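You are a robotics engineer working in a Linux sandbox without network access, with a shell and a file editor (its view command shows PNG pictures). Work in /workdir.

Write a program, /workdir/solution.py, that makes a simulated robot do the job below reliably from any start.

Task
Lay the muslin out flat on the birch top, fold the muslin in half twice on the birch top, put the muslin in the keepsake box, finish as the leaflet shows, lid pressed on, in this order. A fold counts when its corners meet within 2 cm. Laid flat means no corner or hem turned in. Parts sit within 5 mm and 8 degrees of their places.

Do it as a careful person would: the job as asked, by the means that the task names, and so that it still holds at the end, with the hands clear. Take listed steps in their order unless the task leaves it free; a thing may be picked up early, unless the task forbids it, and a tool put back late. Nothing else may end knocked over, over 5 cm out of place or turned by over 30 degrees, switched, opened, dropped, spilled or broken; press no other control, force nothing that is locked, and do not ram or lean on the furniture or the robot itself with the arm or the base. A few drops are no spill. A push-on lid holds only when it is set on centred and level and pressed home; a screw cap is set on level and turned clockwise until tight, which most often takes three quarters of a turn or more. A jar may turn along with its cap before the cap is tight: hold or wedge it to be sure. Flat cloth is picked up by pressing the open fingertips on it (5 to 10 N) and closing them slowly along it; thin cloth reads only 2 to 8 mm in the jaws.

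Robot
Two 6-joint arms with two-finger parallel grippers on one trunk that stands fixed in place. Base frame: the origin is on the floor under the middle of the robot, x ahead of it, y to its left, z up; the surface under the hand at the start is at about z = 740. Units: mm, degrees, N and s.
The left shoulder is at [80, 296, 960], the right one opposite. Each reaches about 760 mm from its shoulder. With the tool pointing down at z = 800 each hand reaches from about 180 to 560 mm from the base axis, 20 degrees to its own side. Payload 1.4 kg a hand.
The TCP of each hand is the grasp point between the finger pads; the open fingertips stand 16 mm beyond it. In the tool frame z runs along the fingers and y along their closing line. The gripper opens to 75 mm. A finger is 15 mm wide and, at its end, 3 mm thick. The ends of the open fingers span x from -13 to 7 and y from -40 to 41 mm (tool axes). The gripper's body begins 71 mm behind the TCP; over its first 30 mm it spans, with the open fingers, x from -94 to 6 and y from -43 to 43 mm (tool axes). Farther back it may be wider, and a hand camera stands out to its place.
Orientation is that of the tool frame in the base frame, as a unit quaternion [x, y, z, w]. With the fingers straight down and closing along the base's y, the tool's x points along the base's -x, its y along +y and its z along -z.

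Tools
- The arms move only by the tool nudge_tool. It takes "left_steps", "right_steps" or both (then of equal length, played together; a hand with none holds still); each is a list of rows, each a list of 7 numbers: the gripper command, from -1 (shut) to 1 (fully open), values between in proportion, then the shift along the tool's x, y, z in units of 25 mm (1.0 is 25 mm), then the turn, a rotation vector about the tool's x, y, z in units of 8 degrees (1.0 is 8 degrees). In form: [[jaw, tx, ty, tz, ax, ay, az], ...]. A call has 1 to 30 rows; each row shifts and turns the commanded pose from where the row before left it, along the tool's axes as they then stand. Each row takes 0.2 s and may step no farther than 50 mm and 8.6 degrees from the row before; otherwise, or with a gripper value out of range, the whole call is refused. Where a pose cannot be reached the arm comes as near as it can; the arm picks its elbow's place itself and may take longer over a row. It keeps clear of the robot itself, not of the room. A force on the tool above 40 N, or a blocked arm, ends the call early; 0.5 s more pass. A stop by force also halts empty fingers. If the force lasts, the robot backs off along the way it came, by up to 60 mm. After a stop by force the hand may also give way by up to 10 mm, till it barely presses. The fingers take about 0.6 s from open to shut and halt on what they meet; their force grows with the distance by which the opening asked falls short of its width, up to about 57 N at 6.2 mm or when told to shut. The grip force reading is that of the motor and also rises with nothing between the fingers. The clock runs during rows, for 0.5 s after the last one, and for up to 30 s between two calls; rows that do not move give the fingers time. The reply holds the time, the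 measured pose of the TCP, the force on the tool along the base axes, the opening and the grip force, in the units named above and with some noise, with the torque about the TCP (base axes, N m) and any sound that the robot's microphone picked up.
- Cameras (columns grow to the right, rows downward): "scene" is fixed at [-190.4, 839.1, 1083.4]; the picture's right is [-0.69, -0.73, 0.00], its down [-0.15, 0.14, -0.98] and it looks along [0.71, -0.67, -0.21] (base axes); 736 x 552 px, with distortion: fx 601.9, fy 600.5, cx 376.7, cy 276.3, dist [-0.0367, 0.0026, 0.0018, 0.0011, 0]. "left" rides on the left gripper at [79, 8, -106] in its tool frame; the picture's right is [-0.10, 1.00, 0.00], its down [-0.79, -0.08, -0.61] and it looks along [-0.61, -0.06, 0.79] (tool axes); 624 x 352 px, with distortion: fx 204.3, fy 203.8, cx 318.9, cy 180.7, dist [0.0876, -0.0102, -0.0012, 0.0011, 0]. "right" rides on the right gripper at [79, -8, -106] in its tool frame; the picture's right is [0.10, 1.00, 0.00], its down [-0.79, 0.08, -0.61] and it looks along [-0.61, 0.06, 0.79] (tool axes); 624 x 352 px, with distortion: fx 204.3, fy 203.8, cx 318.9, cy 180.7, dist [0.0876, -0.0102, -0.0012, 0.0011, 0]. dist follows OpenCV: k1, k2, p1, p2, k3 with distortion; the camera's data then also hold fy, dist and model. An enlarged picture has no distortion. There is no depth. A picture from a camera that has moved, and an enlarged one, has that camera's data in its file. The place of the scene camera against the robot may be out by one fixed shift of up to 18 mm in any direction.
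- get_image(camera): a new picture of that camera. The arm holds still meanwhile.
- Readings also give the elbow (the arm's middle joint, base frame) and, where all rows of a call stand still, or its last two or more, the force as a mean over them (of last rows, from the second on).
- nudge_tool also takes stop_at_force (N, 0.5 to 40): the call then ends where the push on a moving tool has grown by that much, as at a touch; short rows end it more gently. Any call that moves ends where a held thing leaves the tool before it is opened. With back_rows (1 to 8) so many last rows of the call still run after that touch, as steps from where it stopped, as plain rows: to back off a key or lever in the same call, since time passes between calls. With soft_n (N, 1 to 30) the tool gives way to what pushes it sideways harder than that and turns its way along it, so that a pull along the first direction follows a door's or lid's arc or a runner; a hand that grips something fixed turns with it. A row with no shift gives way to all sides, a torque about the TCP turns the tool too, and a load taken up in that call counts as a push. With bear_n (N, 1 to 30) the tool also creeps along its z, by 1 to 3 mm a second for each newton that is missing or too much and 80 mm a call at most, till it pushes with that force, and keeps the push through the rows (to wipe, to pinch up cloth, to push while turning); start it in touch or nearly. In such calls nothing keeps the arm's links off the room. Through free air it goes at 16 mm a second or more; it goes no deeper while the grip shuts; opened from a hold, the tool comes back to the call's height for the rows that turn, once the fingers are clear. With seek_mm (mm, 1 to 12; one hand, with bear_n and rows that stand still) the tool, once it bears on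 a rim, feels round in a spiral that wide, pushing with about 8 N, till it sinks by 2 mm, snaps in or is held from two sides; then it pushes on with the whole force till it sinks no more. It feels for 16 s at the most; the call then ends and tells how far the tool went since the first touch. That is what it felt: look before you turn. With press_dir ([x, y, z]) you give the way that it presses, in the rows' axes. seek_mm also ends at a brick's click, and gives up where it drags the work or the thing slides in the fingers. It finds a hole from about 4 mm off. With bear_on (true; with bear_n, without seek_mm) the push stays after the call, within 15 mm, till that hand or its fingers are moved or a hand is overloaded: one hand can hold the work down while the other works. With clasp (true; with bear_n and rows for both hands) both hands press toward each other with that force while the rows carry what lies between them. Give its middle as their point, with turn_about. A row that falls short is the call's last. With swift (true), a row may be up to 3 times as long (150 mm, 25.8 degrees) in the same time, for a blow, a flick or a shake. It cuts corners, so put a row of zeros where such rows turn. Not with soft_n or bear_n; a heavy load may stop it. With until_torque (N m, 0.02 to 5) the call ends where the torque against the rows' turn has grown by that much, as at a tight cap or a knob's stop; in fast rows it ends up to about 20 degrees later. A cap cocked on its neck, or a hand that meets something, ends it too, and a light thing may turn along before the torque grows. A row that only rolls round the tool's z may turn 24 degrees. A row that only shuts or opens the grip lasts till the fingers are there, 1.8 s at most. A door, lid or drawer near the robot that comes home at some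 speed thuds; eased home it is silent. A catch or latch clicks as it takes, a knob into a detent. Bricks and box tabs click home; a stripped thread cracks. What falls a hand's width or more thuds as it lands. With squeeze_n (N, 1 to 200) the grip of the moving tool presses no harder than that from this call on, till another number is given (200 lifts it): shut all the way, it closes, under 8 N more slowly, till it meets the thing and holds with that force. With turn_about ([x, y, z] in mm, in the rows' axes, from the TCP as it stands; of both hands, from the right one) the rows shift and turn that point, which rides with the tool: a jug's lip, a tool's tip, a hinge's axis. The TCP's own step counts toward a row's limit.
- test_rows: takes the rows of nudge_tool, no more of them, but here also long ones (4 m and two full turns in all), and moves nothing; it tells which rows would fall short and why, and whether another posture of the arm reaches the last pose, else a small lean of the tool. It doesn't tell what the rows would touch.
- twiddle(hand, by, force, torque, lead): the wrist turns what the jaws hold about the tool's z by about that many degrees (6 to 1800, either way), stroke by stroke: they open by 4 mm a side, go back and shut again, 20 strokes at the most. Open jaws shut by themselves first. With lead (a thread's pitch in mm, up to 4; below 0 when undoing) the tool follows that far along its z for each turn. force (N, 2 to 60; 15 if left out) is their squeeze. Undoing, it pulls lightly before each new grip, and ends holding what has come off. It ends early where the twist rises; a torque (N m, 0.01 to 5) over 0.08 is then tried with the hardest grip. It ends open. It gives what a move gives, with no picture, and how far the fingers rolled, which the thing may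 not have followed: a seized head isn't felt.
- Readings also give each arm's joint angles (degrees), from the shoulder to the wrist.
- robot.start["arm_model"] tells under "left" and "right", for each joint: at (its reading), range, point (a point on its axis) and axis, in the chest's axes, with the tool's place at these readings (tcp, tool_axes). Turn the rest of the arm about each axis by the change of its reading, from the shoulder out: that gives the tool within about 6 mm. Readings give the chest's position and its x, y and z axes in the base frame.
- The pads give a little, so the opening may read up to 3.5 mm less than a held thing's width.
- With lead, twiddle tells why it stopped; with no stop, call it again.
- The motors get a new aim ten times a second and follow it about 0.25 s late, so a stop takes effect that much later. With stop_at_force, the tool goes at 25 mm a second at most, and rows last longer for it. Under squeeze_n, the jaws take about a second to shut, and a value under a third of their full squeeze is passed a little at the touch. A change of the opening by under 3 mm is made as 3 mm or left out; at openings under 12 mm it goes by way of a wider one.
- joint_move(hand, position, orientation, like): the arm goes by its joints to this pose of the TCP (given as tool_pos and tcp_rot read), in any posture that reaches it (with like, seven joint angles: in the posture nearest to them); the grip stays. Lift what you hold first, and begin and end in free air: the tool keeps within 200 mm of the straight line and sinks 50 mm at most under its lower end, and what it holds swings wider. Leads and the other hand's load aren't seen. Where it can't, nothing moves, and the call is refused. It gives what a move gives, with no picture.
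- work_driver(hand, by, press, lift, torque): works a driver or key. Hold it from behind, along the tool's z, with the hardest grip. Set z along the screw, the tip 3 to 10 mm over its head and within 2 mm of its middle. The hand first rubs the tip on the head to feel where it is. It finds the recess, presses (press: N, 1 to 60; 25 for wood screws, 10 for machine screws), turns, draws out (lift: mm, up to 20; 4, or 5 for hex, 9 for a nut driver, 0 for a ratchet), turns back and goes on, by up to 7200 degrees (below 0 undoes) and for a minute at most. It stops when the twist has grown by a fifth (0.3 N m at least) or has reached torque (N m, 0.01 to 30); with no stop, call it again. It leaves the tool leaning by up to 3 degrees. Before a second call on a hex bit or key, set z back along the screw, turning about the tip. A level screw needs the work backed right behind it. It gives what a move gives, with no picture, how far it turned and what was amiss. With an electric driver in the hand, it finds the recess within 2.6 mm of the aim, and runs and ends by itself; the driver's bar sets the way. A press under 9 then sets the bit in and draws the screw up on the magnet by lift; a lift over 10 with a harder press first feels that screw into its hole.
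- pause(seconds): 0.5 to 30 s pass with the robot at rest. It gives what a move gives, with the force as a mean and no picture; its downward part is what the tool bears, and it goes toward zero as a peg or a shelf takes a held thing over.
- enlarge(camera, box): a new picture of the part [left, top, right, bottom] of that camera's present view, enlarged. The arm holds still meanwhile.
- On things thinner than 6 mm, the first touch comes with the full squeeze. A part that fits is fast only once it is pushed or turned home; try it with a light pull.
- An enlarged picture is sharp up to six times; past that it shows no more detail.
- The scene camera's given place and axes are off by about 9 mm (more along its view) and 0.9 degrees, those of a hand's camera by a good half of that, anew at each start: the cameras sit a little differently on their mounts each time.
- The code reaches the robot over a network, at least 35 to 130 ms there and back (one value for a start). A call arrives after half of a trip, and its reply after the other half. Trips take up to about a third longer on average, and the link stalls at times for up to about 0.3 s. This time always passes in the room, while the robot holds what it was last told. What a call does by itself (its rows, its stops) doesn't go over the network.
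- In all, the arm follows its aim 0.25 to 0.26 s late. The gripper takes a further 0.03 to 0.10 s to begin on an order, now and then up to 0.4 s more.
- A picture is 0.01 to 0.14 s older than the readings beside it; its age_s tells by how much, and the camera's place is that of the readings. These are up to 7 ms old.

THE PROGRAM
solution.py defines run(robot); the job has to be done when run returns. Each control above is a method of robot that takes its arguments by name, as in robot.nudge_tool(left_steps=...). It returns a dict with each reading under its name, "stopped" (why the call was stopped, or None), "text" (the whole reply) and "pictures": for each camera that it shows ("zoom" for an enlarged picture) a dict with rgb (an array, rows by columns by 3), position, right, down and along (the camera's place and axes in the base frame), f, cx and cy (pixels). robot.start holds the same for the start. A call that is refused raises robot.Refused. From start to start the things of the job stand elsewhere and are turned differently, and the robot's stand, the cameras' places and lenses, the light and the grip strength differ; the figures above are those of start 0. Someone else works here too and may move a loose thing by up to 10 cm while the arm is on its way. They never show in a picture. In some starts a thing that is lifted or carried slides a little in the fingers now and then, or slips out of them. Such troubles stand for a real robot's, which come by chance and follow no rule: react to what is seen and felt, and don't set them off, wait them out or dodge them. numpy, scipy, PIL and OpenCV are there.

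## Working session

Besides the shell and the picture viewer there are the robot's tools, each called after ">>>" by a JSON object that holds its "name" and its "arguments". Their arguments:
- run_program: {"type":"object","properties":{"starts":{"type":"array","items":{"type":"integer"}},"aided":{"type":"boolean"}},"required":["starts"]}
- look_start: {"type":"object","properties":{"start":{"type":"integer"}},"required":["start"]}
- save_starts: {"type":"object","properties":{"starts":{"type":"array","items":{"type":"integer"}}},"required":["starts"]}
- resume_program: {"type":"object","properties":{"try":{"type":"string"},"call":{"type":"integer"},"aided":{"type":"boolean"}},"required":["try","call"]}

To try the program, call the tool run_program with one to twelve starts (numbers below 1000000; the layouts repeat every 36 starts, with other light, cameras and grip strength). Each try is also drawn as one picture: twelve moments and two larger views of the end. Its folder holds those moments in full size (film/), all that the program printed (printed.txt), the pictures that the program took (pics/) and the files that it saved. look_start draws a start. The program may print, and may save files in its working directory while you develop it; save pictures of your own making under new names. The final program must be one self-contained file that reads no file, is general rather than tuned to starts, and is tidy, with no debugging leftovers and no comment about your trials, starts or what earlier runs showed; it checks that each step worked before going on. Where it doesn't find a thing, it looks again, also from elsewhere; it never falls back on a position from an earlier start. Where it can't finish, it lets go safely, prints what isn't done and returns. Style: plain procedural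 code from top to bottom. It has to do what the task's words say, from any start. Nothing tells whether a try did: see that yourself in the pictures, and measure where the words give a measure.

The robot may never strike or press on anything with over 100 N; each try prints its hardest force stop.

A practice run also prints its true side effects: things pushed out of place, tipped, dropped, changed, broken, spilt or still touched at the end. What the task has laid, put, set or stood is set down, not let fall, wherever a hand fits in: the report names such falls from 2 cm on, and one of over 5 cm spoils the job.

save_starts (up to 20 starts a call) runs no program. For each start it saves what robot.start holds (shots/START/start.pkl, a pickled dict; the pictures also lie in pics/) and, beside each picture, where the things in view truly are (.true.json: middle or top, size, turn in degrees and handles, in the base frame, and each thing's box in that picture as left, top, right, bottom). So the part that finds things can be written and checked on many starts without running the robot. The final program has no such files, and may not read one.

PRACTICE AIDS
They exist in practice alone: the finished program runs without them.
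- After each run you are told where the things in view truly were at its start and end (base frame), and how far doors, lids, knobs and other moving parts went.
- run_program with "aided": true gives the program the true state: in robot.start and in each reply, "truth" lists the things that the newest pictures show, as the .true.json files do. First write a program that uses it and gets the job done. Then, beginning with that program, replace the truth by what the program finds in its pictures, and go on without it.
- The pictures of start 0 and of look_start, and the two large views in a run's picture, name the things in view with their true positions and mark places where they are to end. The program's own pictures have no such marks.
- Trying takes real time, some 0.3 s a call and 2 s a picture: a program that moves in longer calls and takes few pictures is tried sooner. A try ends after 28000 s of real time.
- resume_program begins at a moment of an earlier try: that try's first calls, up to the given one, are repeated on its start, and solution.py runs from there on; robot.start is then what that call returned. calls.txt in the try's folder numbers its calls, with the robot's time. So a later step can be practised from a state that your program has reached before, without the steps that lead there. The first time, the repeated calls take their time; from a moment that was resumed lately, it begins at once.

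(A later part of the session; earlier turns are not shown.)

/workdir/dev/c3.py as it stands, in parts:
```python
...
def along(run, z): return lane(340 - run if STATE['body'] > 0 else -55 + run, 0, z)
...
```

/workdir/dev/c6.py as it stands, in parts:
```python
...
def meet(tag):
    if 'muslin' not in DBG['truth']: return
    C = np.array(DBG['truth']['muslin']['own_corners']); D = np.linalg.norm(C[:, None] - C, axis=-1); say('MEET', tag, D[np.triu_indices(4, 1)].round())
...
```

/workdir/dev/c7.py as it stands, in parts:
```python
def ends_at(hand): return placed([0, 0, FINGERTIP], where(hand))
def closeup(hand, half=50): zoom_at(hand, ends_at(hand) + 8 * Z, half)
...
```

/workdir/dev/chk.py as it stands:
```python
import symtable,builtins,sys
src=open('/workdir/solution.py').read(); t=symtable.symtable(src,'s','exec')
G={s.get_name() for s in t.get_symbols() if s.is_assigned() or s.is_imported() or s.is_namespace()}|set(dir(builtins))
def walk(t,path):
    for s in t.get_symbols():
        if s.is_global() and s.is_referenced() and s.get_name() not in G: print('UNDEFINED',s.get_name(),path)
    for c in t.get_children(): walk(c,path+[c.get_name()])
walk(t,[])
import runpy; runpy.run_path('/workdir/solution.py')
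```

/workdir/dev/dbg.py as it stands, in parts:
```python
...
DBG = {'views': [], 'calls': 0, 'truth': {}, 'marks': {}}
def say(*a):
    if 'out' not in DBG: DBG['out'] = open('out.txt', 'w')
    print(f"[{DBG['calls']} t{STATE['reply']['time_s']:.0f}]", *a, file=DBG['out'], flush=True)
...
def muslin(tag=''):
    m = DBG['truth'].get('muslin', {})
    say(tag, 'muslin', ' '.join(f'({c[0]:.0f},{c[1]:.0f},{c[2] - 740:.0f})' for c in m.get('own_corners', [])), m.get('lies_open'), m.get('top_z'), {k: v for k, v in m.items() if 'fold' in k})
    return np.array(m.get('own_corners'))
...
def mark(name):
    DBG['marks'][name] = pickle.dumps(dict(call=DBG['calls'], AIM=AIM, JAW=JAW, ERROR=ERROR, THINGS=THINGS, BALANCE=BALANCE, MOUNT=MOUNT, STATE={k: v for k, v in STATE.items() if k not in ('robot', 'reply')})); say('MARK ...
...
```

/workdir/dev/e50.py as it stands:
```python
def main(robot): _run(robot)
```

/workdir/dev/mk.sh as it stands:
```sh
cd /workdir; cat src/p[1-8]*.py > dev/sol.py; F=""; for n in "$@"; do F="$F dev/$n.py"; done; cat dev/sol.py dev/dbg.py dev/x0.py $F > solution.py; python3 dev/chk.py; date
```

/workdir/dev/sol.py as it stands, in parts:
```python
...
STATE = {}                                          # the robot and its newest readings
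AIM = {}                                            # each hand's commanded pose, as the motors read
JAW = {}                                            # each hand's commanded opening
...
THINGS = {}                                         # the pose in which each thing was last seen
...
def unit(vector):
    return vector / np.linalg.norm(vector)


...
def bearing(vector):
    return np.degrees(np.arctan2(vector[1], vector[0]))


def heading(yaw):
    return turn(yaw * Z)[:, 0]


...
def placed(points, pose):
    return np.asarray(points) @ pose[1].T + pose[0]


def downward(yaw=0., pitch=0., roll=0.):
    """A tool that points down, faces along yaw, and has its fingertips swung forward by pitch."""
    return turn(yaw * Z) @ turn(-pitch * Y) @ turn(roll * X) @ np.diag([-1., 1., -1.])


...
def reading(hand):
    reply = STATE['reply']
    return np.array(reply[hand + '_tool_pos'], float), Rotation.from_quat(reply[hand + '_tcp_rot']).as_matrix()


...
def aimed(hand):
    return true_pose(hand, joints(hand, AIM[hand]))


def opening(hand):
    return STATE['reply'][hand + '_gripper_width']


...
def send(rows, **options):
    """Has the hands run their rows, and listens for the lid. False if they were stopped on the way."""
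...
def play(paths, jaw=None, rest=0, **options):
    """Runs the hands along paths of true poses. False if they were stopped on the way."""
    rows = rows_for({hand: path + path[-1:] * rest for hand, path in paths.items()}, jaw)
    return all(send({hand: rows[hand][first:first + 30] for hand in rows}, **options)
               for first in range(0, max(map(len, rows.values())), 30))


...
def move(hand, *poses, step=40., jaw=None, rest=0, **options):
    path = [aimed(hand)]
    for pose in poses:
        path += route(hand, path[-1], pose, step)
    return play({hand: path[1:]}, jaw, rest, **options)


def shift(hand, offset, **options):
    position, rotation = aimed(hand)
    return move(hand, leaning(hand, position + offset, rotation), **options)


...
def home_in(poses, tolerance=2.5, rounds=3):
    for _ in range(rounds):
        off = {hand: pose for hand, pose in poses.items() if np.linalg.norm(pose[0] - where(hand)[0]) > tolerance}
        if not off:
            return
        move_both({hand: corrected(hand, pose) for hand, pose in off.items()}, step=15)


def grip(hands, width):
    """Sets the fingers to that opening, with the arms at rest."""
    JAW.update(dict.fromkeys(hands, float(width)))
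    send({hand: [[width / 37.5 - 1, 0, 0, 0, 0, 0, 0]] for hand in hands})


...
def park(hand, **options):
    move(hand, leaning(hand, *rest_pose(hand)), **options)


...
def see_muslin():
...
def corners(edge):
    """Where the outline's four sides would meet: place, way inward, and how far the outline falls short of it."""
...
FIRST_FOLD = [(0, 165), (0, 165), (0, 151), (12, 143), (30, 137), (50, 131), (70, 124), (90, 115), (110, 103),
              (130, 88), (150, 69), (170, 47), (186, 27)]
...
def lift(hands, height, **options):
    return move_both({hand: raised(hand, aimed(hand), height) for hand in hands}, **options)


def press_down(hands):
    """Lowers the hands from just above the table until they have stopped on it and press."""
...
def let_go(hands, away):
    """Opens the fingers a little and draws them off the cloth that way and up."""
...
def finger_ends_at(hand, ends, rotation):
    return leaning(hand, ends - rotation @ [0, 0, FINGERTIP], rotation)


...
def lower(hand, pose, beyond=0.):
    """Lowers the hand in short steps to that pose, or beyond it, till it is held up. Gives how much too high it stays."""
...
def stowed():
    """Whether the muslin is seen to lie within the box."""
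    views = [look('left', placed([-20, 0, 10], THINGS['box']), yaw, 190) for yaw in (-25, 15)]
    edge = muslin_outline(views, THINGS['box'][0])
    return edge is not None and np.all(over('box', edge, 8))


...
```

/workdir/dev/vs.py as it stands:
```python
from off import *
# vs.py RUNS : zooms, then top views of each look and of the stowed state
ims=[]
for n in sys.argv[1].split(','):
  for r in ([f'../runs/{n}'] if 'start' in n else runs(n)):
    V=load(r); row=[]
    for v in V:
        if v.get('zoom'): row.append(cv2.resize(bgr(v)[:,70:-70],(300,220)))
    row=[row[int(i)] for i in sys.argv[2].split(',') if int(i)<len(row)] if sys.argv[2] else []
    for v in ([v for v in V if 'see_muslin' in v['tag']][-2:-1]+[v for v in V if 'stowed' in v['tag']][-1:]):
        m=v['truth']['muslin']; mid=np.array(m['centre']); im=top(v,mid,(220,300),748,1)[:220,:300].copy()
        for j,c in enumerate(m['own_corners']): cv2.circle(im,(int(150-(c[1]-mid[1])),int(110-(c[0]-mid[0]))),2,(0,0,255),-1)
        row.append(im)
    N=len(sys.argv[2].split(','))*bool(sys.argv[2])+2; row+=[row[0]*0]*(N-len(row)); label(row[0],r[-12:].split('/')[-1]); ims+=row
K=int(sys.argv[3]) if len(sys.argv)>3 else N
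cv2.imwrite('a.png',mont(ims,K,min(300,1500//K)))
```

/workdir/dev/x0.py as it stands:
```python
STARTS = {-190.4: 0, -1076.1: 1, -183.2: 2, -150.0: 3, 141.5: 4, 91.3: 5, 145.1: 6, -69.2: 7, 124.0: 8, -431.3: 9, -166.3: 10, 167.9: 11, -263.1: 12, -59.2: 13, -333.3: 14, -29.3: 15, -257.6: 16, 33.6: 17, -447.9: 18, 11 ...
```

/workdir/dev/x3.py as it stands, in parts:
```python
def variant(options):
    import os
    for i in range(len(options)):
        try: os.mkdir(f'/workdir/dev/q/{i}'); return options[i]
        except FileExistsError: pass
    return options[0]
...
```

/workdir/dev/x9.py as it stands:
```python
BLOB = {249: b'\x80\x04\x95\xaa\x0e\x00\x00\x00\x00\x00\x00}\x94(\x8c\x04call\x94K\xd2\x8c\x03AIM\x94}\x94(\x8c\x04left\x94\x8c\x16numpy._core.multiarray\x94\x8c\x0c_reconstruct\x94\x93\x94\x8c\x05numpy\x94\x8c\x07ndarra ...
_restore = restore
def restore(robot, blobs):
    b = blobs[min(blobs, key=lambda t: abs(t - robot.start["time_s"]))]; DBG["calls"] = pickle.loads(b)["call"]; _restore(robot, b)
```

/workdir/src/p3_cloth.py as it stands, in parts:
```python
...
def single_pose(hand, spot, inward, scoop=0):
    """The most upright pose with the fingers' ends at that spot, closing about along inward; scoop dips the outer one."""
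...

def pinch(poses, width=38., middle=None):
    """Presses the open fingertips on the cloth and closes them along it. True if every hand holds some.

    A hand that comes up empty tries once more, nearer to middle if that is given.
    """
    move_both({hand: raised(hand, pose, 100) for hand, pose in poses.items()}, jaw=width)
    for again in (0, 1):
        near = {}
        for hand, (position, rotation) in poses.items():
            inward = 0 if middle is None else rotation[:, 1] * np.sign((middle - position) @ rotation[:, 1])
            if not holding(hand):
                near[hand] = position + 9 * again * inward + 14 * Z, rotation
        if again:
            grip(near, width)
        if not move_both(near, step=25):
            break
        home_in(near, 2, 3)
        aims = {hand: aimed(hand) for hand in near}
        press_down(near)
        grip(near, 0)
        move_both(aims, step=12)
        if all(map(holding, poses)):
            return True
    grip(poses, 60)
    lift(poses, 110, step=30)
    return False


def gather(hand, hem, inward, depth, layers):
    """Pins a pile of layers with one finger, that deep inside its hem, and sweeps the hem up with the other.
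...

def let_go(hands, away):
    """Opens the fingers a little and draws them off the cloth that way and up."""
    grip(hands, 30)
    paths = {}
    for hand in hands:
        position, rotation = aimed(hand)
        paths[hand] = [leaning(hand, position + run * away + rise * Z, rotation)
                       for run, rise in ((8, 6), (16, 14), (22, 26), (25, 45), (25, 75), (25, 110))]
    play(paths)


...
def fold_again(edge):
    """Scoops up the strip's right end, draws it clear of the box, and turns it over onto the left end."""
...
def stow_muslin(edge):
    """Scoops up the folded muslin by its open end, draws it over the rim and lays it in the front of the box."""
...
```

View /workdir/dev/a.png

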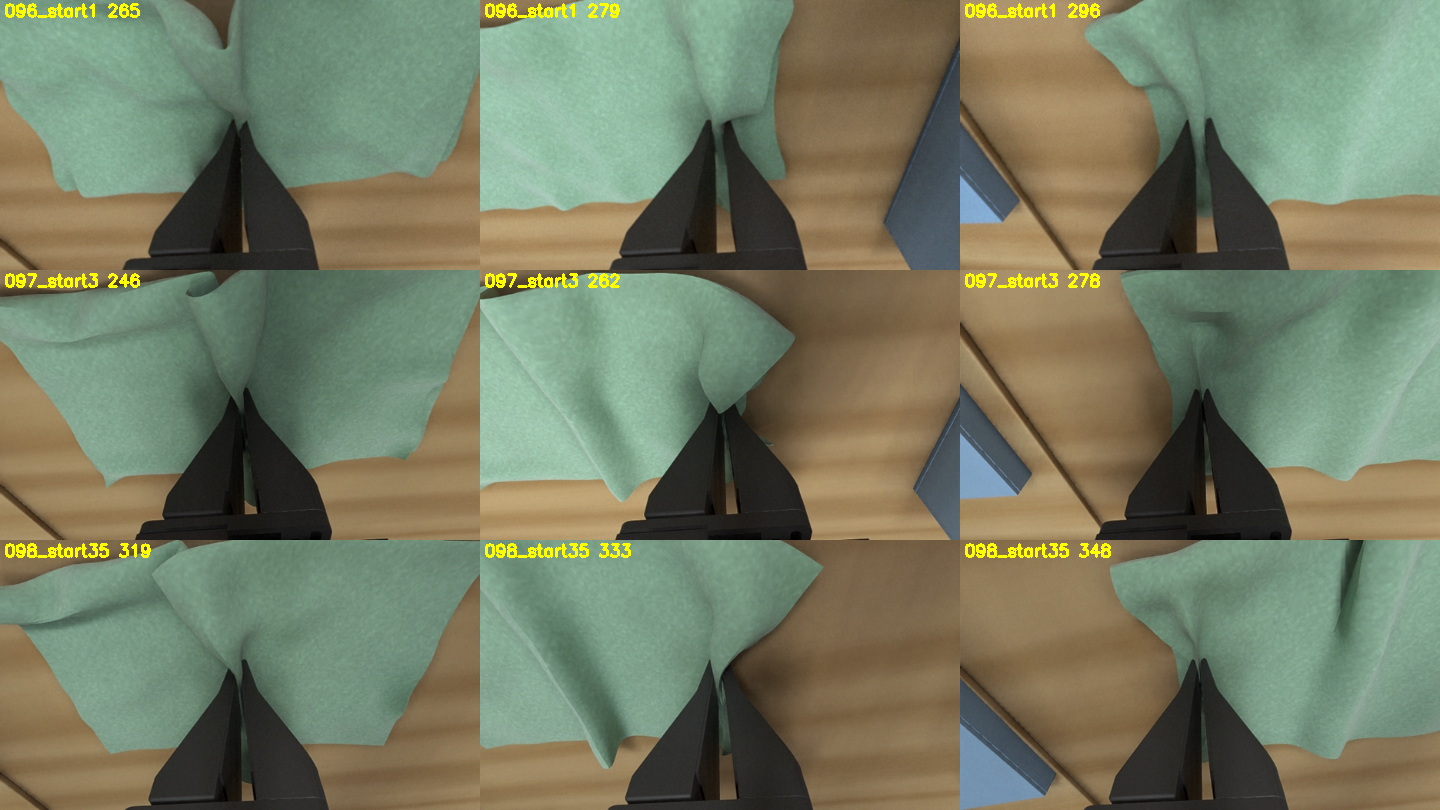

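```bash
cd /workdir
cat > dev/e56.py <<'E'
def tips_to(p, yaw, pitch=0, roll=0): return finger_ends_at('left', np.array(p, float), downward(yaw, pitch, roll))
def slow(spot, yaw, w, force):
    move('left', tips_to(spot + 80 * Z, yaw), tips_to(spot + 14 * Z, yaw), jaw=w); home_in({'left': tips_to(spot + 14 * Z, yaw)}, 1.5); aim = aimed('left'); lag = AIM['left'][0] - reading('left')[0]
    row = lambda w: [w / 37.5 - 1, 0, 0, 0, 0, 0, 0]; before = np.array(DBG['truth']['muslin']['own_corners']); rows = [row(x) for x in np.r_[np.linspace(w, 12, int((w - 12) / 3.1) + 1)[1:], 0]]
    if force:
        lower('left', tips_to(spot + 4 * Z, yaw)); send({'left': [row(w)] * 10 + rows}, bear_n=force); JAW['left'] = 0; shift('left', 42 * Z, step=12, rest=1); AIM['left'] = reading('left')[0] + lag, AIM['left'][1]
    else:
        press_down(['left']); send({'left': rows}); JAW['left'] = 0; move('left', aim, step=12)
    closeup('left', 200); say('  SLOW', w, force, 'w', opening('left'), 'at', ends_at('left') - spot, (np.array(DBG['truth']['muslin']['own_corners']) - before).tolist())
def main(robot):
    restore(robot, BLOB); v = variant(VARIANTS); say('variant', v); w, force, lean, ws, ds = v
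    views, edge = see_muslin(); meet('start'); found = corners(edge)
    near, far = ((found[e, 'left'][0] + found[e, 'right'][0]) / 2 for e in (-1, 1)); ahead = unit(far - near); yaw = bearing(ahead); along = heading(yaw + 90)
    park('right'); spot = (near + far) / 2; slow(spot, yaw, w, force)
    way = [(0, 60), (-10, 100), (-40, 140), (-80, 165)] + [(run - 80, h) for run, h in FIRST_FOLD]
    play({'left': [tips_to(spot + r * along + (h - 16) * Z, yaw) for r, h in way[:5]]}, rest=2); closeup('left', 250); muslin('hung'); say('   w', opening('left'))
    play({'left': [tips_to(spot + r * along + (h - 16) * Z, yaw, 0, -lean * np.clip(r / 100, 0, 1)) for r, h in way[5:]]}); back = ends_at('left'); say('   released at', back)
    let_go(['left'], along * bool(lean))
    DBG['meet'] = 'twice'; views, edge = see_muslin(); mark('twice')
    found = corners(edge); near, far = found[-1, 'left'][0], found[1, 'left'][0]; yaw = bearing(far - near); along = heading(yaw + 90); spot = (near + far) / 2 - ds * along
    park('right'); slow(spot, yaw, ws, force)
    play({'left': [tips_to(spot + r * along + h * Z, yaw) for r, h in ((0, 20), (-5, 45), (-15, 75), (-30, 105), (-40, 135), (-40, 165))]}, rest=2); closeup('left', 250); muslin('hung'); say('   w', opening('left'))
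    box = THINGS['box']; yaw = bearing(box[1][:, 0])
    move('left', *[tips_to(placed([-15, y, h], box), yaw) for y, h in ((-170, 190), (-110, 190), (-70, 175), (-40, 150), (-15, 120), (10, 90), (30, 60), (45, 35), (55, 18))], step=22); muslin('laid')
    grip(['left'], 30); lift(['left'], 110, step=20)
    stowed()
VARIANTS = [(46, 0, 0, 46, 14), (56, 0, 30, 56, 18), (46, 5, 30, 46, 26), (56, 5, 0, 56, 32)]
E
bash dev/mk.sh x1 x3 c5 c6 c7 x9 e56; rm -rf dev/q; mkdir dev/q; chmod 777 dev/q
```

```text
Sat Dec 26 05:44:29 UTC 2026
```

>>> {"name": "resume_program", "arguments": {"try": "075_start1", "call": 253, "aided": true}}

```text
start 1: the program ran to its end; ended at 370 s after 40 calls; force stops 0; side effects: none; picture: runs/099_start1/film.png
truly, at the start (base frame, mm): muslin middle [498.0, 35.0, 757.0], its own corners [[409.0, 68.0, 747.0], [444.0, -17.0, 741.0], [557.0, -56.0, 743.0], [523.0, 100.0, 742.0]], 26% lying open; birch top top [536.0, -5.0, 740.0], turned -90.0 degrees; keepsake box inside top [375.0, 315.0, 744.0], turned -90.0 degrees; little tray middle [573.0, -213.0, 756.0], turned -110.0 degrees; tooth tin middle [591.0, -372.0, 758.0], turned -119.0 degrees; toy brick middle [407.0, -381.0, 758.0], turned 104.0 degrees; keepsake lid middle [345.0, -224.0, 769.0], turned -7.0 degrees; keepsake box middle [375.0, 315.0, 775.0], turned -90.0 degrees; lid board middle [435.0, -260.0, 743.0], turned -91.0 degrees
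truly, at the end (base frame, mm): muslin middle [359.0, 449.0, 760.0], its own corners [[434.0, 437.0, 748.0], [415.0, 409.0, 744.0], [417.0, 406.0, 745.0], [397.0, 416.0, 753.0]], 20% lying open; birch top top [536.0, -5.0, 740.0], turned -90.0 degrees; keepsake box inside top [376.0, 424.0, 744.0], turned -89.0 degrees; little tray middle [573.0, -213.0, 756.0], turned -110.0 degrees; tooth tin middle [591.0, -372.0, 758.0], turned -119.0 degrees; toy brick middle [407.0, -381.0, 758.0], turned 104.0 degrees; keepsake lid middle [313.0, -235.0, 769.0], turned 1.0 degrees; keepsake box middle [376.0, 424.0, 775.0], turned -89.0 degrees; lid board middle [435.0, -260.0, 743.0], turned -91.0 degrees; leaflet middle [749.0, 470.0, 873.0], turned -90.0 degrees
truly, parts that move: pink kit box left side turns from 90 (shut) to 0 (open) degrees: -0 at the start, -0 to -0 on the way, -0 at the end; pink kit box left back ear turns from 90 (shut) to 0 (open) degrees: 0 at the start, 0 to 0 on the way, 0 at the end; pink kit box left front ear turns from 90 (shut) to 0 (open) degrees: -0 at the start, -0 to -0 on the way, -0 at the end; pink kit box left lid wing turns from 90 (shut) to 0 (open) degrees: 0 at the start, 0 to 0 on the way, 0 at the end; pink kit box back wall turns from 90 (shut) to 0 (open) degrees: -0 at the start, -0 to -0 on the way, -0 at the end; pink kit box lid turns from 90 (shut) to 0 (open) degrees: -0 at the start, -0 to -0 on the way, -0 at the end
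```

>>> {"name": "resume_program", "arguments": {"try": "075_start35", "call": 307, "aided": true}}

```text
start 35: the program ran to its end; ended at 424 s after 44 calls; force stops 0; side effects: none; picture: runs/100_start35/film.png
truly, at the start (base frame, mm): muslin middle [454.0, 30.0, 763.0], its own corners [[376.0, 71.0, 746.0], [406.0, -23.0, 741.0], [516.0, -47.0, 756.0], [452.0, 115.0, 752.0]], 20% lying open; birch top top [536.0, -5.0, 740.0], turned -90.0 degrees; keepsake box inside top [375.0, 315.0, 744.0], turned -90.0 degrees; little tray middle [566.0, -232.0, 756.0], turned -89.0 degrees; tooth tin middle [583.0, -402.0, 758.0], turned -150.0 degrees; toy brick middle [373.0, -413.0, 756.0], turned 175.0 degrees; keepsake lid middle [392.0, -242.0, 769.0], turned -89.0 degrees; room light switch middle [300.0, -483.0, 1150.0], slid to -0.0 (shut 0.0, open 4.0); keepsake box middle [375.0, 315.0, 775.0], turned -90.0 degrees; lid board middle [441.0, -266.0, 743.0], turned -89.0 degrees
truly, at the end (base frame, mm): muslin middle [360.0, 447.0, 756.0], its own corners [[408.0, 378.0, 745.0], [414.0, 370.0, 745.0], [424.0, 379.0, 749.0], [414.0, 411.0, 745.0]], 24% lying open; birch top top [536.0, -5.0, 740.0], turned -90.0 degrees; keepsake box inside top [378.0, 422.0, 744.0], turned -90.0 degrees; little tray middle [566.0, -232.0, 756.0], turned -89.0 degrees; tooth tin middle [583.0, -403.0, 758.0], turned -150.0 degrees; toy brick middle [373.0, -413.0, 756.0], turned 175.0 degrees; keepsake lid middle [310.0, -241.0, 769.0], turned -90.0 degrees; keepsake box middle [378.0, 422.0, 775.0], turned -90.0 degrees; room light switch middle [300.0, -483.0, 1150.0], slid to -0.0 (shut 0.0, open 4.0); lid board middle [441.0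, -266.0, 743.0], turned -89.0 degrees; leaflet middle [749.0, 470.0, 873.0], turned -90.0 degrees
truly, parts that move: room light switch slides from 0 (shut) to 4 (open) mm: -0 at the start, -0 to -0 on the way, -0 at the end
```

>>> {"name": "resume_program", "arguments": {"try": "075_start3", "call": 234, "aided": true}}

```text
start 3: the program ran to its end; ended at 347 s after 47 calls; force stops 0; side effects: none; picture: runs/101_start3/film.png
truly, at the start (base frame, mm): muslin middle [482.0, 32.0, 761.0], its own corners [[398.0, 53.0, 746.0], [441.0, -11.0, 741.0], [567.0, 3.0, 741.0], [490.0, 116.0, 741.0]], 23% lying open; birch top top [536.0, -5.0, 740.0], turned -90.0 degrees; keepsake box inside top [375.0, 315.0, 744.0], turned -90.0 degrees; little tray middle [563.0, -213.0, 756.0], turned -88.0 degrees; tooth tin middle [542.0, -375.0, 758.0], turned -169.0 degrees; toy brick middle [612.0, -378.0, 755.0], turned 0.0 degrees; keepsake lid middle [381.0, -191.0, 769.0], turned -14.0 degrees; room light switch middle [300.0, -483.0, 1150.0], slid to -0.0 (shut 0.0, open 4.0); keepsake box middle [375.0, 315.0, 775.0], turned -90.0 degrees; lid board middle [438.0, -248.0, 743.0], turned -88.0 degrees
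truly, at the end (base frame, mm): muslin middle [348.0, 461.0, 760.0], its own corners [[390.0, 418.0, 746.0], [401.0, 423.0, 746.0], [431.0, 412.0, 749.0], [396.0, 402.0, 745.0]], 22% lying open; birch top top [536.0, -5.0, 740.0], turned -90.0 degrees; keepsake box inside top [378.0, 424.0, 744.0], turned -90.0 degrees; little tray middle [563.0, -213.0, 756.0], turned -88.0 degrees; tooth tin middle [542.0, -375.0, 758.0], turned -169.0 degrees; toy brick middle [612.0, -378.0, 755.0], turned 0.0 degrees; keepsake lid middle [311.0, -242.0, 769.0], turned 0.0 degrees; keepsake box middle [378.0, 424.0, 775.0], turned -90.0 degrees; room light switch middle [300.0, -483.0, 1150.0], slid to -0.0 (shut 0.0, open 4.0); lid board middle [438.0, -248.0, 743.0], turned -88.0 degrees; leaflet middle [749.0, 470.0, 873.0], turned -90.0 degrees
truly, parts that move: room light switch slides from 0 (shut) to 4 (open) mm: -0 at the start, -0 to -0 on the way, -0 at the end; pink kit box left lid wing turns from 90 (shut) to 0 (open) degrees: 0 at the start, 0 to 0 on the way, 0 at the end; pink kit box lid turns from 90 (shut) to 0 (open) degrees: -0 at the start, -0 to -0 on the way, -0 at the end
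```

>>> {"name": "resume_program", "arguments": {"try": "075_start2", "call": 210, "aided": true}}

```text
start 2: the program ran to its end; ended at 318 s after 44 calls; force stops 0; side effects: none; picture: runs/102_start2/film.png
truly, at the start (base frame, mm): muslin middle [455.0, 46.0, 760.0], its own corners [[371.0, 82.0, 749.0], [409.0, -1.0, 741.0], [529.0, 8.0, 742.0], [467.0, 124.0, 741.0]], 22% lying open; birch top top [536.0, -5.0, 740.0], turned -90.0 degrees; keepsake box inside top [375.0, 315.0, 744.0], turned -90.0 degrees; little tray middle [561.0, -171.0, 756.0], turned -114.0 degrees; tooth tin middle [568.0, -422.0, 756.0], turned 80.0 degrees; toy brick middle [460.0, -394.0, 758.0], turned -90.0 degrees; keepsake lid middle [348.0, -226.0, 769.0], turned 95.0 degrees; keepsake box middle [375.0, 315.0, 775.0], turned -90.0 degrees; lid board middle [440.0, -275.0, 743.0], turned -90.0 degrees
truly, at the end (base frame, mm): muslin middle [372.0, 474.0, 763.0], its own corners [[448.0, 436.0, 745.0], [424.0, 413.0, 745.0], [424.0, 421.0, 745.0], [423.0, 451.0, 746.0]], 20% lying open; birch top top [536.0, -5.0, 740.0], turned -90.0 degrees; keepsake box inside top [377.0, 423.0, 744.0], turned -90.0 degrees; little tray middle [561.0, -171.0, 756.0], turned -114.0 degrees; tooth tin middle [568.0, -422.0, 756.0], turned 81.0 degrees; toy brick middle [460.0, -394.0, 758.0], turned -90.0 degrees; keepsake lid middle [313.0, -242.0, 768.0], turned 90.0 degrees; keepsake box middle [377.0, 423.0, 775.0], turned -90.0 degrees; lid board middle [440.0, -275.0, 743.0], turned -90.0 degrees; leaflet middle [749.0, 470.0, 873.0], turned -90.0 degrees
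truly, parts that move: room light switch slides from 0 (shut) to 4 (open) mm: -0 at the start, -0 to -0 on the way, -0 at the end
```

```bash
cd /workdir && for r in runs/099_* runs/10[0-2]_*; do echo == $r; grep -E "variant|SLOW|MEET|hung|laid|in muslin|look|!!|Error" $r/out.txt | grep -v MARK | cut -c1-190; done; cd dev; python3 vs.py 099,100,101,102 0,1,2,3
```

```text
== runs/099_start1
[253 t315] variant (46, 0, 0, 46, 14)
[256 t316] look 8 muslin (434,229,1) (437,-42,1) (430,-46,3) (429,230,1) 0.5 754.0 {}
[256 t316] MEET start [271. 275.   5.   8. 272. 276.]
[265 t330]   SLOW 46 0 w 1.8 at [-5.6  1.6  3.4] [[-13.0, -14.0, 0.0], [-18.0, 26.0, 0.0], [-18.0, 16.0, 0.0], [-16.0, -10.0, 1.0]]
[268 t333] hung muslin (413,39,22) (399,13,31) (388,34,11) (385,54,15) 0.11 910.0 {}
[274 t342] look 9 muslin (419,80,5) (392,71,1) (389,61,3) (377,78,1) 0.26 774.0 {}
[274 t342] MEET twice [29. 36. 42. 11. 17. 21.]
[283 t355]   SLOW 46 0 w 3.0 at [-5.3  0.5  4.3] [[0.0, 5.0, 0.0], [3.0, 14.0, 0.0], [3.0, 10.0, 1.0], [2.0, 10.0, 0.0]]
[286 t358] hung muslin (419,154,48) (411,135,91) (397,136,43) (377,147,58) 0.08 938.0 {}
[287 t363] laid muslin (434,437,7) (415,409,4) (417,407,5) (397,416,13) 0.18 804.0 {}
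[293 t370] in muslin (434,437,8) (415,409,4) (417,406,5) (397,416,13) 0.2 800.0 {}
[293 t370] MEET stowed [34. 35. 43.  4. 21. 24.]
== runs/100_start35
[307 t359] variant (56, 0, 30, 56, 18)
[310 t360] look 9 muslin (435,218,4) (409,-56,1) (415,-57,4) (438,218,5) 0.49 765.0 {}
[310 t360] MEET start [275. 276.   3.   7. 276. 276.]
[321 t376]   SLOW 56 0 w 2.3 at [-2.6  1.1  4.4] [[-1.0, -21.0, 0.0], [5.0, 17.0, 0.0], [19.0, 34.0, 0.0], [-5.0, -25.0, -1.0]]
[324 t379] hung muslin (417,22,28) (410,10,24) (445,-10,53) (435,9,51) 0.08 925.0 {}
[330 t388] look 10 muslin (435,73,1) (433,66,3) (461,87,4) (450,96,1) 0.27 774.0 {}
[330 t388] MEET twice [ 8. 30. 27. 35. 35. 15.]
[341 t409]   SLOW 56 0 w 3.0 at [-7.8 -2.6  4.9] [[3.0, 7.0, 0.0], [4.0, 8.0, 0.0], [-7.0, 22.0, 5.0], [2.0, 11.0, 0.0]]
[344 t412] hung muslin (426,171,31) (426,159,29) (447,154,74) (432,174,43) 0.09 922.0 {}
[345 t417] laid muslin (408,379,5) (414,370,5) (419,380,13) (414,411,5) 0.22 786.0 {}
[351 t424] in muslin (408,378,5) (414,370,5) (424,379,9) (414,411,5) 0.24 789.0 {}
[351 t424] MEET stowed [10. 17. 34. 14. 41. 34.]
== runs/101_start3
[234 t282] variant (46, 5, 30, 46, 26)
[237 t283] look 7 muslin (432,221,1) (426,-53,1) (429,-53,10) (433,212,10) 0.49 759.0 {}
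[237 t283] MEET start [274. 274.  13.   9. 265. 265.]
[250 t302]   SLOW 46 5 w 1.7 at [-5.3  0.6 16.4] [[-16.0, -12.0, 0.0], [-17.0, 10.0, 1.0], [-13.0, 17.0, -1.0], [-20.0, -20.0, 0.0]]
[253 t305] hung muslin (387,45,26) (376,0,21) (412,12,36) (390,56,49) 0.1 915.0 {}
[259 t314] look 8 muslin (380,62,1) (376,49,6) (418,64,5) (390,98,1) 0.26 775.0 {}
[259 t314] MEET twice [14. 38. 37. 45. 51. 44.]
[271 t332]   SLOW 46 5 w 6.6 at [-9.6  1.3 22.8] [[25.0, 12.0, 0.0], [13.0, 23.0, 8.0], [6.0, 30.0, 1.0], [8.0, 9.0, 0.0]]
[274 t335] hung muslin (396,141,51) (408,110,81) (439,97,108) (397,149,33) 0.1 937.0 {}
[275 t340] laid muslin (390,418,6) (403,425,6) (430,409,5) (396,402,5) 0.2 806.0 {}
[281 t347] in muslin (390,418,6) (401,423,6) (431,412,9) (396,402,5) 0.22 789.0 {}
[281 t347] MEET stowed [12. 42. 17. 32. 22. 37.]
== runs/102_start2
[210 t249] variant (56, 5, 0, 56, 32)
[213 t250] look 6 muslin (438,228,7) (432,-45,2) (416,-45,3) (434,227,5) 0.5 767.0 {}
[213 t250] MEET start [273. 274.   5.  16. 272. 273.]
[224 t270]   SLOW 56 5 w 2.3 at [-6.8  2.3 16.5] [[-1.0, -30.0, -2.0], [-8.0, 36.0, 2.0], [-4.0, 23.0, 3.0], [-3.0, -21.0, 2.0]]
[227 t273] hung muslin (434,38,54) (415,-2,44) (414,9,40) (424,39,45) 0.1 925.0 {}
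[233 t282] look 7 muslin (441,101,1) (423,82,4) (413,77,4) (416,79,1) 0.26 769.0 {}
[233 t282] MEET twice [26. 37. 33. 11.  8.  5.]
[244 t304]   SLOW 56 5 w 4.1 at [-7.6 -0.5 19.8] [[3.0, 9.0, 0.0], [0.0, 29.0, 3.0], [4.0, 20.0, 4.0], [3.0, 15.0, 0.0]]
[247 t306] hung muslin (460,177,53) (444,128,103) (437,137,88) (442,161,84) 0.09 946.0 {}
[248 t311] laid muslin (448,436,5) (423,414,5) (423,422,5) (423,451,6) 0.18 812.0 {}
[254 t318] in muslin (448,436,5) (424,413,5) (424,421,5) (423,451,6) 0.2 808.0 {}
[254 t318] MEET stowed [33. 28. 29.  8. 38. 30.]
```

View /workdir/dev/a.png

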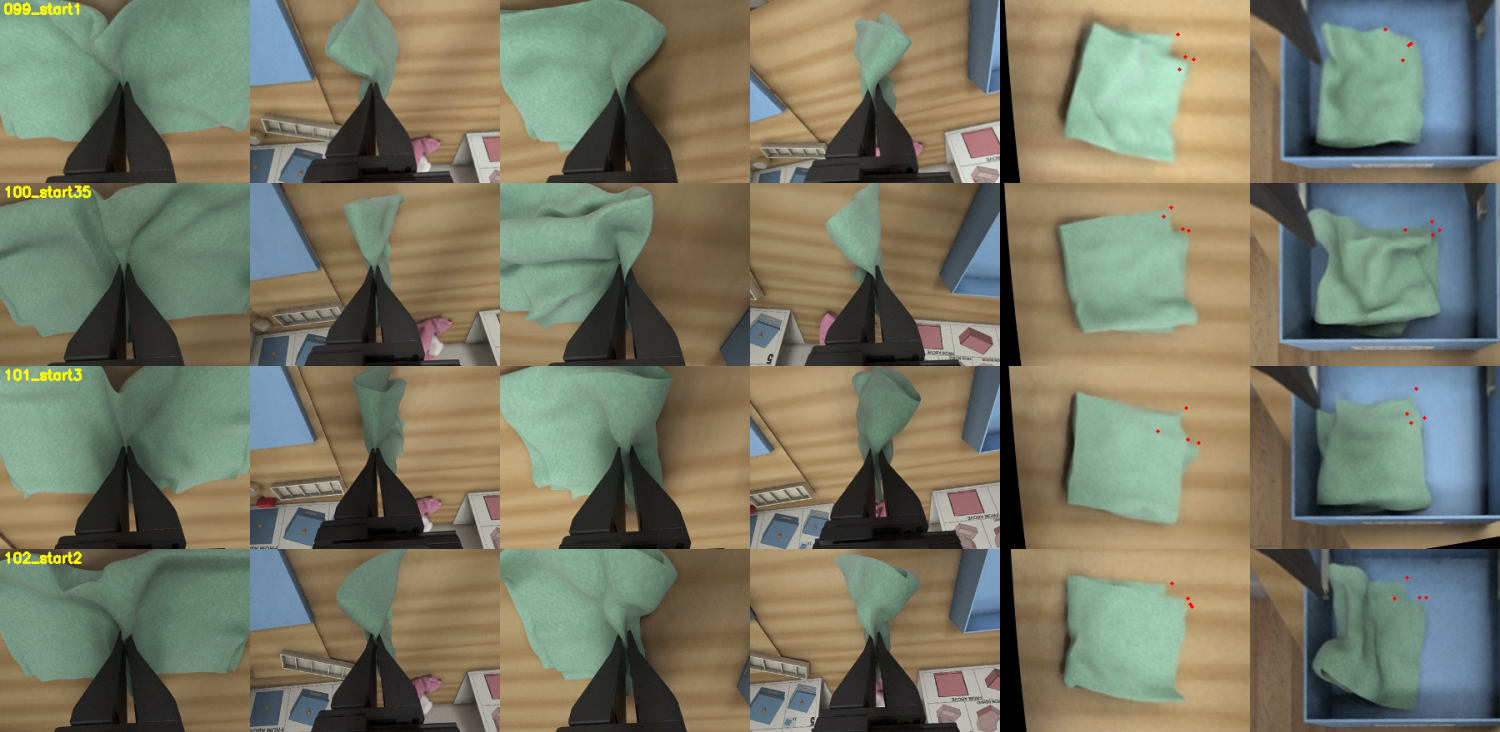

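```bash
cd /workdir
diff dev/p3_v6.py src/p3_cloth.py; cat dev/e52.py
```

```text
223a224,247
> def gather(hand, hem, inward, depth, layers):
>     """Pins a pile of layers with one finger, that deep inside its hem, and sweeps the hem up with the other.
> 
>     True if the hand then holds all layers.
>     """
>     width = depth + 13
>     pose = single_pose(hand, hem + (depth - width / 2) * inward, inward, STATE.get('roll', 1.5) + layers)
>     if not pose:
>         return False
>     near, inward = (pose[0] + 14 * Z, pose[1]), unit(at_height(pose[1][:, 1] * np.sign(pose[1][:, 1] @ inward), 0))
>     move(hand, raised(hand, pose, 100), jaw=width)
>     move(hand, near, step=25)
>     home_in({hand: near}, 1.5, 3)
>     aim, sag = aimed(hand), aimed(hand)[0][2] - where(hand)[0][2]
>     press_down([hand])
>     shift(hand, (where(hand)[0][2] + sag - 9 - aimed(hand)[0][2]) * Z + 5 * inward, step=6)
>     pin = where(hand)[0] @ inward + width / 2; note(hand, hem, inward, 'down')
>     for width in np.linspace(width, 12, 6)[1:]:
>         shift(hand, (pin - width / 2 - where(hand)[0] @ inward) * inward, jaw=width); note(hand, hem, inward, 'close')
>     grip([hand], 0); note(hand, hem, inward, 'shut')
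>     move(hand, (at_height(where(hand)[0], aim[0][2]), aim[1]), step=12); note(hand, hem, inward, 'up')
>     return opening(hand) > .5
> 
> 
362c386
<         heights = {hand: where(hand)[0][2] - STATE['stroke'], pin: aimed(pin)[0][2] - 8}
---
>         heights = {hand: where(hand)[0][2] - 2, pin: aimed(pin)[0][2] - 8}
376c400
<     for attempt in range(STATE.get("tries", 30)):
---
>     for attempt in range(24):
435c459
<     right, left = (found[-1, hand][0] * (1 - STATE['part']) + found[1, hand][0] * STATE['part'] for hand in HANDS[::-1])
---
>     right, left = ((1 - STATE['part']) * found[-1, hand][0] + STATE['part'] * found[1, hand][0] for hand in HANDS[::-1])
439,440c463
<     grasp = single_pose('left', right + 18 * along, along, STATE['scoop'])
<     if not grasp or not pinch({'left': grasp}, 46):
---
>     if not gather('left', right, along, STATE['depth'], 2):
443c466
<     move('left', finger_ends_at('left', right + (18 - pull) * along + 12 * Z, downward(yaw, 0, 5)), step=15, rest=1)
---
>     move('left', finger_ends_at('left', right + (STATE['depth'] - pull) * along + 12 * Z, downward(yaw, 0, 5)), step=15, rest=1)
454,455c477
<     goal = end - (lip - STATE['extra']) * along + axes @ [6, 0, 0]
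<     say('   end', end, 'lip', round(lip), 'pull', round(pull), 'start', start); muslin('mid')
---
>     goal = end - (lip - STATE['extra']) * along + axes @ [STATE['ahead'], 0, 0]; say('   lip', round(lip), 'end', end, 'start', start)
470,472c492,493
<     width, depth, scoop, part = STATE['stow']
<     grasp = single_pose('left', near + part * (far - near) + depth * inward, inward, scoop)
<     if not grasp or not pinch({'left': grasp}, width):
---
>     depth, part = STATE['stow']
>     if not gather('left', near + part * (far - near), inward, depth, 4):
473a495
>     grasp = aimed('left')
477,479c499,500
<             for y, z, lean in ((-130, 195, 0), (-70, 180, 5), (-10, 140, 15), (28, 90, 25), (48, 42, 25))]
<     move('left', *(leaning('left', *pose) for pose in way[:3]), step=22); picture('left'); muslin('up')
<     move('left', *(leaning('left', *pose) for pose in way[3:]), step=22); picture('left'); muslin('in')
---
>             for y, z, lean in ((-130, 195, 0), (-70, 180, 5), (-10, 140, 15), (15, 90, 25), (30, 42, 25))]
>     move('left', *(leaning('left', *pose) for pose in way), step=22)
def main(robot):
    restore(robot, BLOB); STATE.update(depth=32, part=.47, extra=8, ahead=10, stow=(40, .65))
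    views, edge = see_muslin(); meet('start')
    fold_again(edge); views, edge = see_muslin(); mark('twice')
    stow_muslin(edge); stowed()
```

```bash
cd /workdir && cp src/p3_cloth.py dev/p3_v7.py && python3 - <<'E'
import re
s=open('src/p3_cloth.py').read()
a=s.index('def gather('); b=s.index('def let_go(')
s=s[:a]+s[b:]
s=s.replace("""        press_down(near)
        grip(near, 0)
""","""        press_down(near)
        close_slowly(near)
""")
s=s.replace('''def pinch(poses,''','''def close_slowly(hands):
    """Shuts the fingers in the smallest steps that they can make, so that all layers under them come along."""
    width = JAW[next(iter(hands))]
    steps = np.r_[np.linspace(width, 12, int((width - 12) / 3.1) + 1)[1:], 0]
    JAW.update(dict.fromkeys(hands, 0.))
    send({hand: [[step / 37.5 - 1, 0, 0, 0, 0, 0, 0] for step in steps] for hand in hands})


def pinch(poses,''')
s=s.replace("""    if not gather('left', right, along, STATE['depth'], 2):
""","""    grasp = single_pose('left', right + STATE['depth'] * along, along, STATE['scoop'])
    if not grasp or not pinch({'left': grasp}, STATE['width']):
""")
s=s.replace("""    depth, part = STATE['stow']
    if not gather('left', near + part * (far - near), inward, depth, 4):
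        return False
    grasp = aimed('left')
""","""    width, depth, scoop, part = STATE['stow']
    grasp = single_pose('left', near + part * (far - near) + depth * inward, inward, scoop)
    if not grasp or not pinch({'left': grasp}, width):
        return False
    grasp = aimed('left')
""")
open('src/p3_cloth.py','w').write(s)
E
grep -n "STATE.update" dev/e50.py
cat > dev/e57.py <<'E'
def main(robot):
    restore(robot, BLOB); v = variant(VARIANTS); say('variant', v); STATE.update(width=v[0], depth=v[1], scoop=v[2], part=.46, extra=6, ahead=6, stow=v[3])
    views, edge = see_muslin(); meet('start')
    fold_again(edge); views, edge = see_muslin(); mark('twice')
    stow_muslin(edge); stowed()
_pinch = pinch
def pinch(*a):
    r = _pinch(*a); closeup('left', 130); muslin('pinched'); return r
_let_go = let_go
def let_go(*a): closeup('left', 200); _let_go(*a)
VARIANTS = [(46, 18, 7, (46, 18, 12, .62)), (46, 14, 4, (46, 14, 7, .62)), (38, 12, 7, (38, 12, 12, .62)), (46, 18, 3, (46, 20, 5, .62))]
E
bash dev/mk.sh x1 x3 c5 c6 c7 x9 e57; rm -rf dev/q; mkdir dev/q; chmod 777 dev/q
```

```text
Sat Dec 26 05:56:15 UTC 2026
```

>>> {"name": "resume_program", "arguments": {"try": "075_start1", "call": 253, "aided": true}}

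```text
start 1: the program ran to its end; ended at 385 s after 42 calls; force stops 0; side effects: none; picture: runs/103_start1/film.png
truly, at the start (base frame, mm): muslin middle [498.0, 35.0, 757.0], its own corners [[409.0, 68.0, 747.0], [444.0, -17.0, 741.0], [557.0, -56.0, 743.0], [523.0, 100.0, 742.0]], 26% lying open; birch top top [536.0, -5.0, 740.0], turned -90.0 degrees; keepsake box inside top [375.0, 315.0, 744.0], turned -90.0 degrees; little tray middle [573.0, -213.0, 756.0], turned -110.0 degrees; tooth tin middle [591.0, -372.0, 758.0], turned -119.0 degrees; toy brick middle [407.0, -381.0, 758.0], turned 104.0 degrees; keepsake lid middle [345.0, -224.0, 769.0], turned -7.0 degrees; keepsake box middle [375.0, 315.0, 775.0], turned -90.0 degrees; lid board middle [435.0, -260.0, 743.0], turned -91.0 degrees
truly, at the end (base frame, mm): muslin middle [347.0, 344.0, 768.0], its own corners [[428.0, 272.0, 741.0], [390.0, 447.0, 764.0], [400.0, 440.0, 763.0], [409.0, 247.0, 741.0]], 37% lying open; birch top top [536.0, -5.0, 740.0], turned -90.0 degrees; keepsake box inside top [376.0, 424.0, 744.0], turned -89.0 degrees; little tray middle [573.0, -213.0, 756.0], turned -110.0 degrees; tooth tin middle [591.0, -372.0, 758.0], turned -119.0 degrees; toy brick middle [407.0, -381.0, 758.0], turned 104.0 degrees; keepsake lid middle [313.0, -235.0, 769.0], turned 1.0 degrees; keepsake box middle [376.0, 424.0, 775.0], turned -89.0 degrees; lid board middle [435.0, -260.0, 743.0], turned -91.0 degrees; leaflet middle [749.0, 470.0, 873.0], turned -90.0 degrees
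truly, parts that move: pink kit box left front ear turns from 90 (shut) to 0 (open) degrees: -0 at the start, -0 to -0 on the way, -0 at the end; pink kit box left side turns from 90 (shut) to 0 (open) degrees: -0 at the start, -0 to -0 on the way, -0 at the end; pink kit box left back ear turns from 90 (shut) to 0 (open) degrees: 0 at the start, 0 to 0 on the way, 0 at the end; pink kit box front wall turns from 90 (shut) to 0 (open) degrees: -0 at the start, -0 to -0 on the way, -0 at the end; pink kit box wall top turns from 90 (shut) to 0 (open) degrees: -0 at the start, -0 to -0 on the way, -0 at the end; pink kit box inner wall turns from 90 (shut) to 0 (open) degrees: -0 at the start, -0 to -0 on the way, -0 at the end; pink kit box left lid wing turns from 90 (shut) to 0 (open) degrees: 0 at the start, 0 to 0 on the way, 0 at the end; pink kit box back wall turns from 90 (shut) to 0 (open) degrees: -0 at the start, -0 to -0 on the way, -0 at the end
```

>>> {"name": "resume_program", "arguments": {"try": "075_start35", "call": 307, "aided": true}}

```text
start 35: the program ran to its end; ended at 432 s after 42 calls; force stops 0; side effects: none; picture: runs/104_start35/film.png
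truly, at the start (base frame, mm): muslin middle [454.0, 30.0, 763.0], its own corners [[376.0, 71.0, 746.0], [406.0, -23.0, 741.0], [516.0, -47.0, 756.0], [452.0, 115.0, 752.0]], 20% lying open; birch top top [536.0, -5.0, 740.0], turned -90.0 degrees; keepsake box inside top [375.0, 315.0, 744.0], turned -90.0 degrees; little tray middle [566.0, -232.0, 756.0], turned -89.0 degrees; tooth tin middle [583.0, -402.0, 758.0], turned -150.0 degrees; toy brick middle [373.0, -413.0, 756.0], turned 175.0 degrees; keepsake lid middle [392.0, -242.0, 769.0], turned -89.0 degrees; room light switch middle [300.0, -483.0, 1150.0], slid to -0.0 (shut 0.0, open 4.0); keepsake box middle [375.0, 315.0, 775.0], turned -90.0 degrees; lid board middle [441.0, -266.0, 743.0], turned -89.0 degrees
truly, at the end (base frame, mm): muslin middle [359.0, 346.0, 765.0], its own corners [[424.0, 301.0, 741.0], [418.0, 449.0, 755.0], [419.0, 452.0, 745.0], [423.0, 307.0, 742.0]], 33% lying open; birch top top [536.0, -5.0, 740.0], turned -90.0 degrees; keepsake box inside top [378.0, 422.0, 744.0], turned -90.0 degrees; little tray middle [566.0, -232.0, 756.0], turned -89.0 degrees; tooth tin middle [583.0, -403.0, 758.0], turned -150.0 degrees; toy brick middle [373.0, -413.0, 756.0], turned 175.0 degrees; keepsake lid middle [310.0, -241.0, 769.0], turned -90.0 degrees; keepsake box middle [378.0, 422.0, 775.0], turned -90.0 degrees; room light switch middle [300.0, -483.0, 1150.0], slid to -0.0 (shut 0.0, open 4.0); lid board middle [441.0, -266.0, 743.0], turned -89.0 degrees; leaflet middle [749.0, 470.0, 873.0], turned -90.0 degrees
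truly, parts that move: room light switch slides from 0 (shut) to 4 (open) mm: -0 at the start, -0 to -0 on the way, -0 at the end
```

>>> {"name": "resume_program", "arguments": {"try": "075_start3", "call": 234, "aided": true}}

```text
start 3: the program ran to its end; ended at 345 s after 41 calls; force stops 0; side effects: none; picture: runs/105_start3/film.png
truly, at the start (base frame, mm): muslin middle [482.0, 32.0, 761.0], its own corners [[398.0, 53.0, 746.0], [441.0, -11.0, 741.0], [567.0, 3.0, 741.0], [490.0, 116.0, 741.0]], 23% lying open; birch top top [536.0, -5.0, 740.0], turned -90.0 degrees; keepsake box inside top [375.0, 315.0, 744.0], turned -90.0 degrees; little tray middle [563.0, -213.0, 756.0], turned -88.0 degrees; tooth tin middle [542.0, -375.0, 758.0], turned -169.0 degrees; toy brick middle [612.0, -378.0, 755.0], turned 0.0 degrees; keepsake lid middle [381.0, -191.0, 769.0], turned -14.0 degrees; room light switch middle [300.0, -483.0, 1150.0], slid to -0.0 (shut 0.0, open 4.0); keepsake box middle [375.0, 315.0, 775.0], turned -90.0 degrees; lid board middle [438.0, -248.0, 743.0], turned -88.0 degrees
truly, at the end (base frame, mm): muslin middle [359.0, 306.0, 773.0], its own corners [[397.0, 282.0, 741.0], [436.0, 305.0, 786.0], [415.0, 421.0, 745.0], [370.0, 312.0, 749.0]], 31% lying open; birch top top [536.0, -5.0, 740.0], turned -90.0 degrees; keepsake box inside top [378.0, 424.0, 744.0], turned -90.0 degrees; little tray middle [563.0, -213.0, 756.0], turned -88.0 degrees; tooth tin middle [542.0, -375.0, 758.0], turned -169.0 degrees; toy brick middle [612.0, -378.0, 755.0], turned 0.0 degrees; keepsake lid middle [311.0, -242.0, 769.0], turned 0.0 degrees; keepsake box middle [378.0, 424.0, 775.0], turned -90.0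 degrees; room light switch middle [300.0, -483.0, 1150.0], slid to -0.0 (shut 0.0, open 4.0); lid board middle [438.0, -248.0, 743.0], turned -88.0 degrees; leaflet middle [749.0, 470.0, 873.0], turned -90.0 degrees
truly, parts that move: room light switch slides from 0 (shut) to 4 (open) mm: -0 at the start, -0 to -0 on the way, -0 at the end; pink kit box left lid wing turns from 90 (shut) to 0 (open) degrees: 0 at the start, 0 to 0 on the way, 0 at the end; pink kit box lid turns from 90 (shut) to 0 (open) degrees: -0 at the start, -0 to -0 on the way, -0 at the end
```

>>> {"name": "resume_program", "arguments": {"try": "075_start2", "call": 210, "aided": true}}

```text
start 2: the program ran to its end; ended at 320 s after 41 calls; force stops 0; side effects: none; picture: runs/106_start2/film.png
truly, at the start (base frame, mm): muslin middle [455.0, 46.0, 760.0], its own corners [[371.0, 82.0, 749.0], [409.0, -1.0, 741.0], [529.0, 8.0, 742.0], [467.0, 124.0, 741.0]], 22% lying open; birch top top [536.0, -5.0, 740.0], turned -90.0 degrees; keepsake box inside top [375.0, 315.0, 744.0], turned -90.0 degrees; little tray middle [561.0, -171.0, 756.0], turned -114.0 degrees; tooth tin middle [568.0, -422.0, 756.0], turned 80.0 degrees; toy brick middle [460.0, -394.0, 758.0], turned -90.0 degrees; keepsake lid middle [348.0, -226.0, 769.0], turned 95.0 degrees; keepsake box middle [375.0, 315.0, 775.0], turned -90.0 degrees; lid board middle [440.0, -275.0, 743.0], turned -90.0 degrees
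truly, at the end (base frame, mm): muslin middle [361.0, 421.0, 752.0], its own corners [[418.0, 485.0, 747.0], [409.0, 495.0, 748.0], [381.0, 490.0, 755.0], [413.0, 479.0, 745.0]], 24% lying open; birch top top [536.0, -5.0, 740.0], turned -90.0 degrees; keepsake box inside top [377.0, 423.0, 744.0], turned -90.0 degrees; little tray middle [561.0, -171.0, 756.0], turned -114.0 degrees; tooth tin middle [568.0, -422.0, 756.0], turned 81.0 degrees; toy brick middle [460.0, -394.0, 758.0], turned -90.0 degrees; keepsake lid middle [313.0, -242.0, 768.0], turned 90.0 degrees; keepsake box middle [377.0, 423.0, 775.0], turned -90.0 degrees; lid board middle [440.0, -275.0, 743.0], turned -90.0 degrees; leaflet middle [749.0, 470.0, 873.0], turned -90.0 degrees
truly, parts that move: room light switch slides from 0 (shut) to 4 (open) mm: -0 at the start, -0 to -0 on the way, -0 at the end
```

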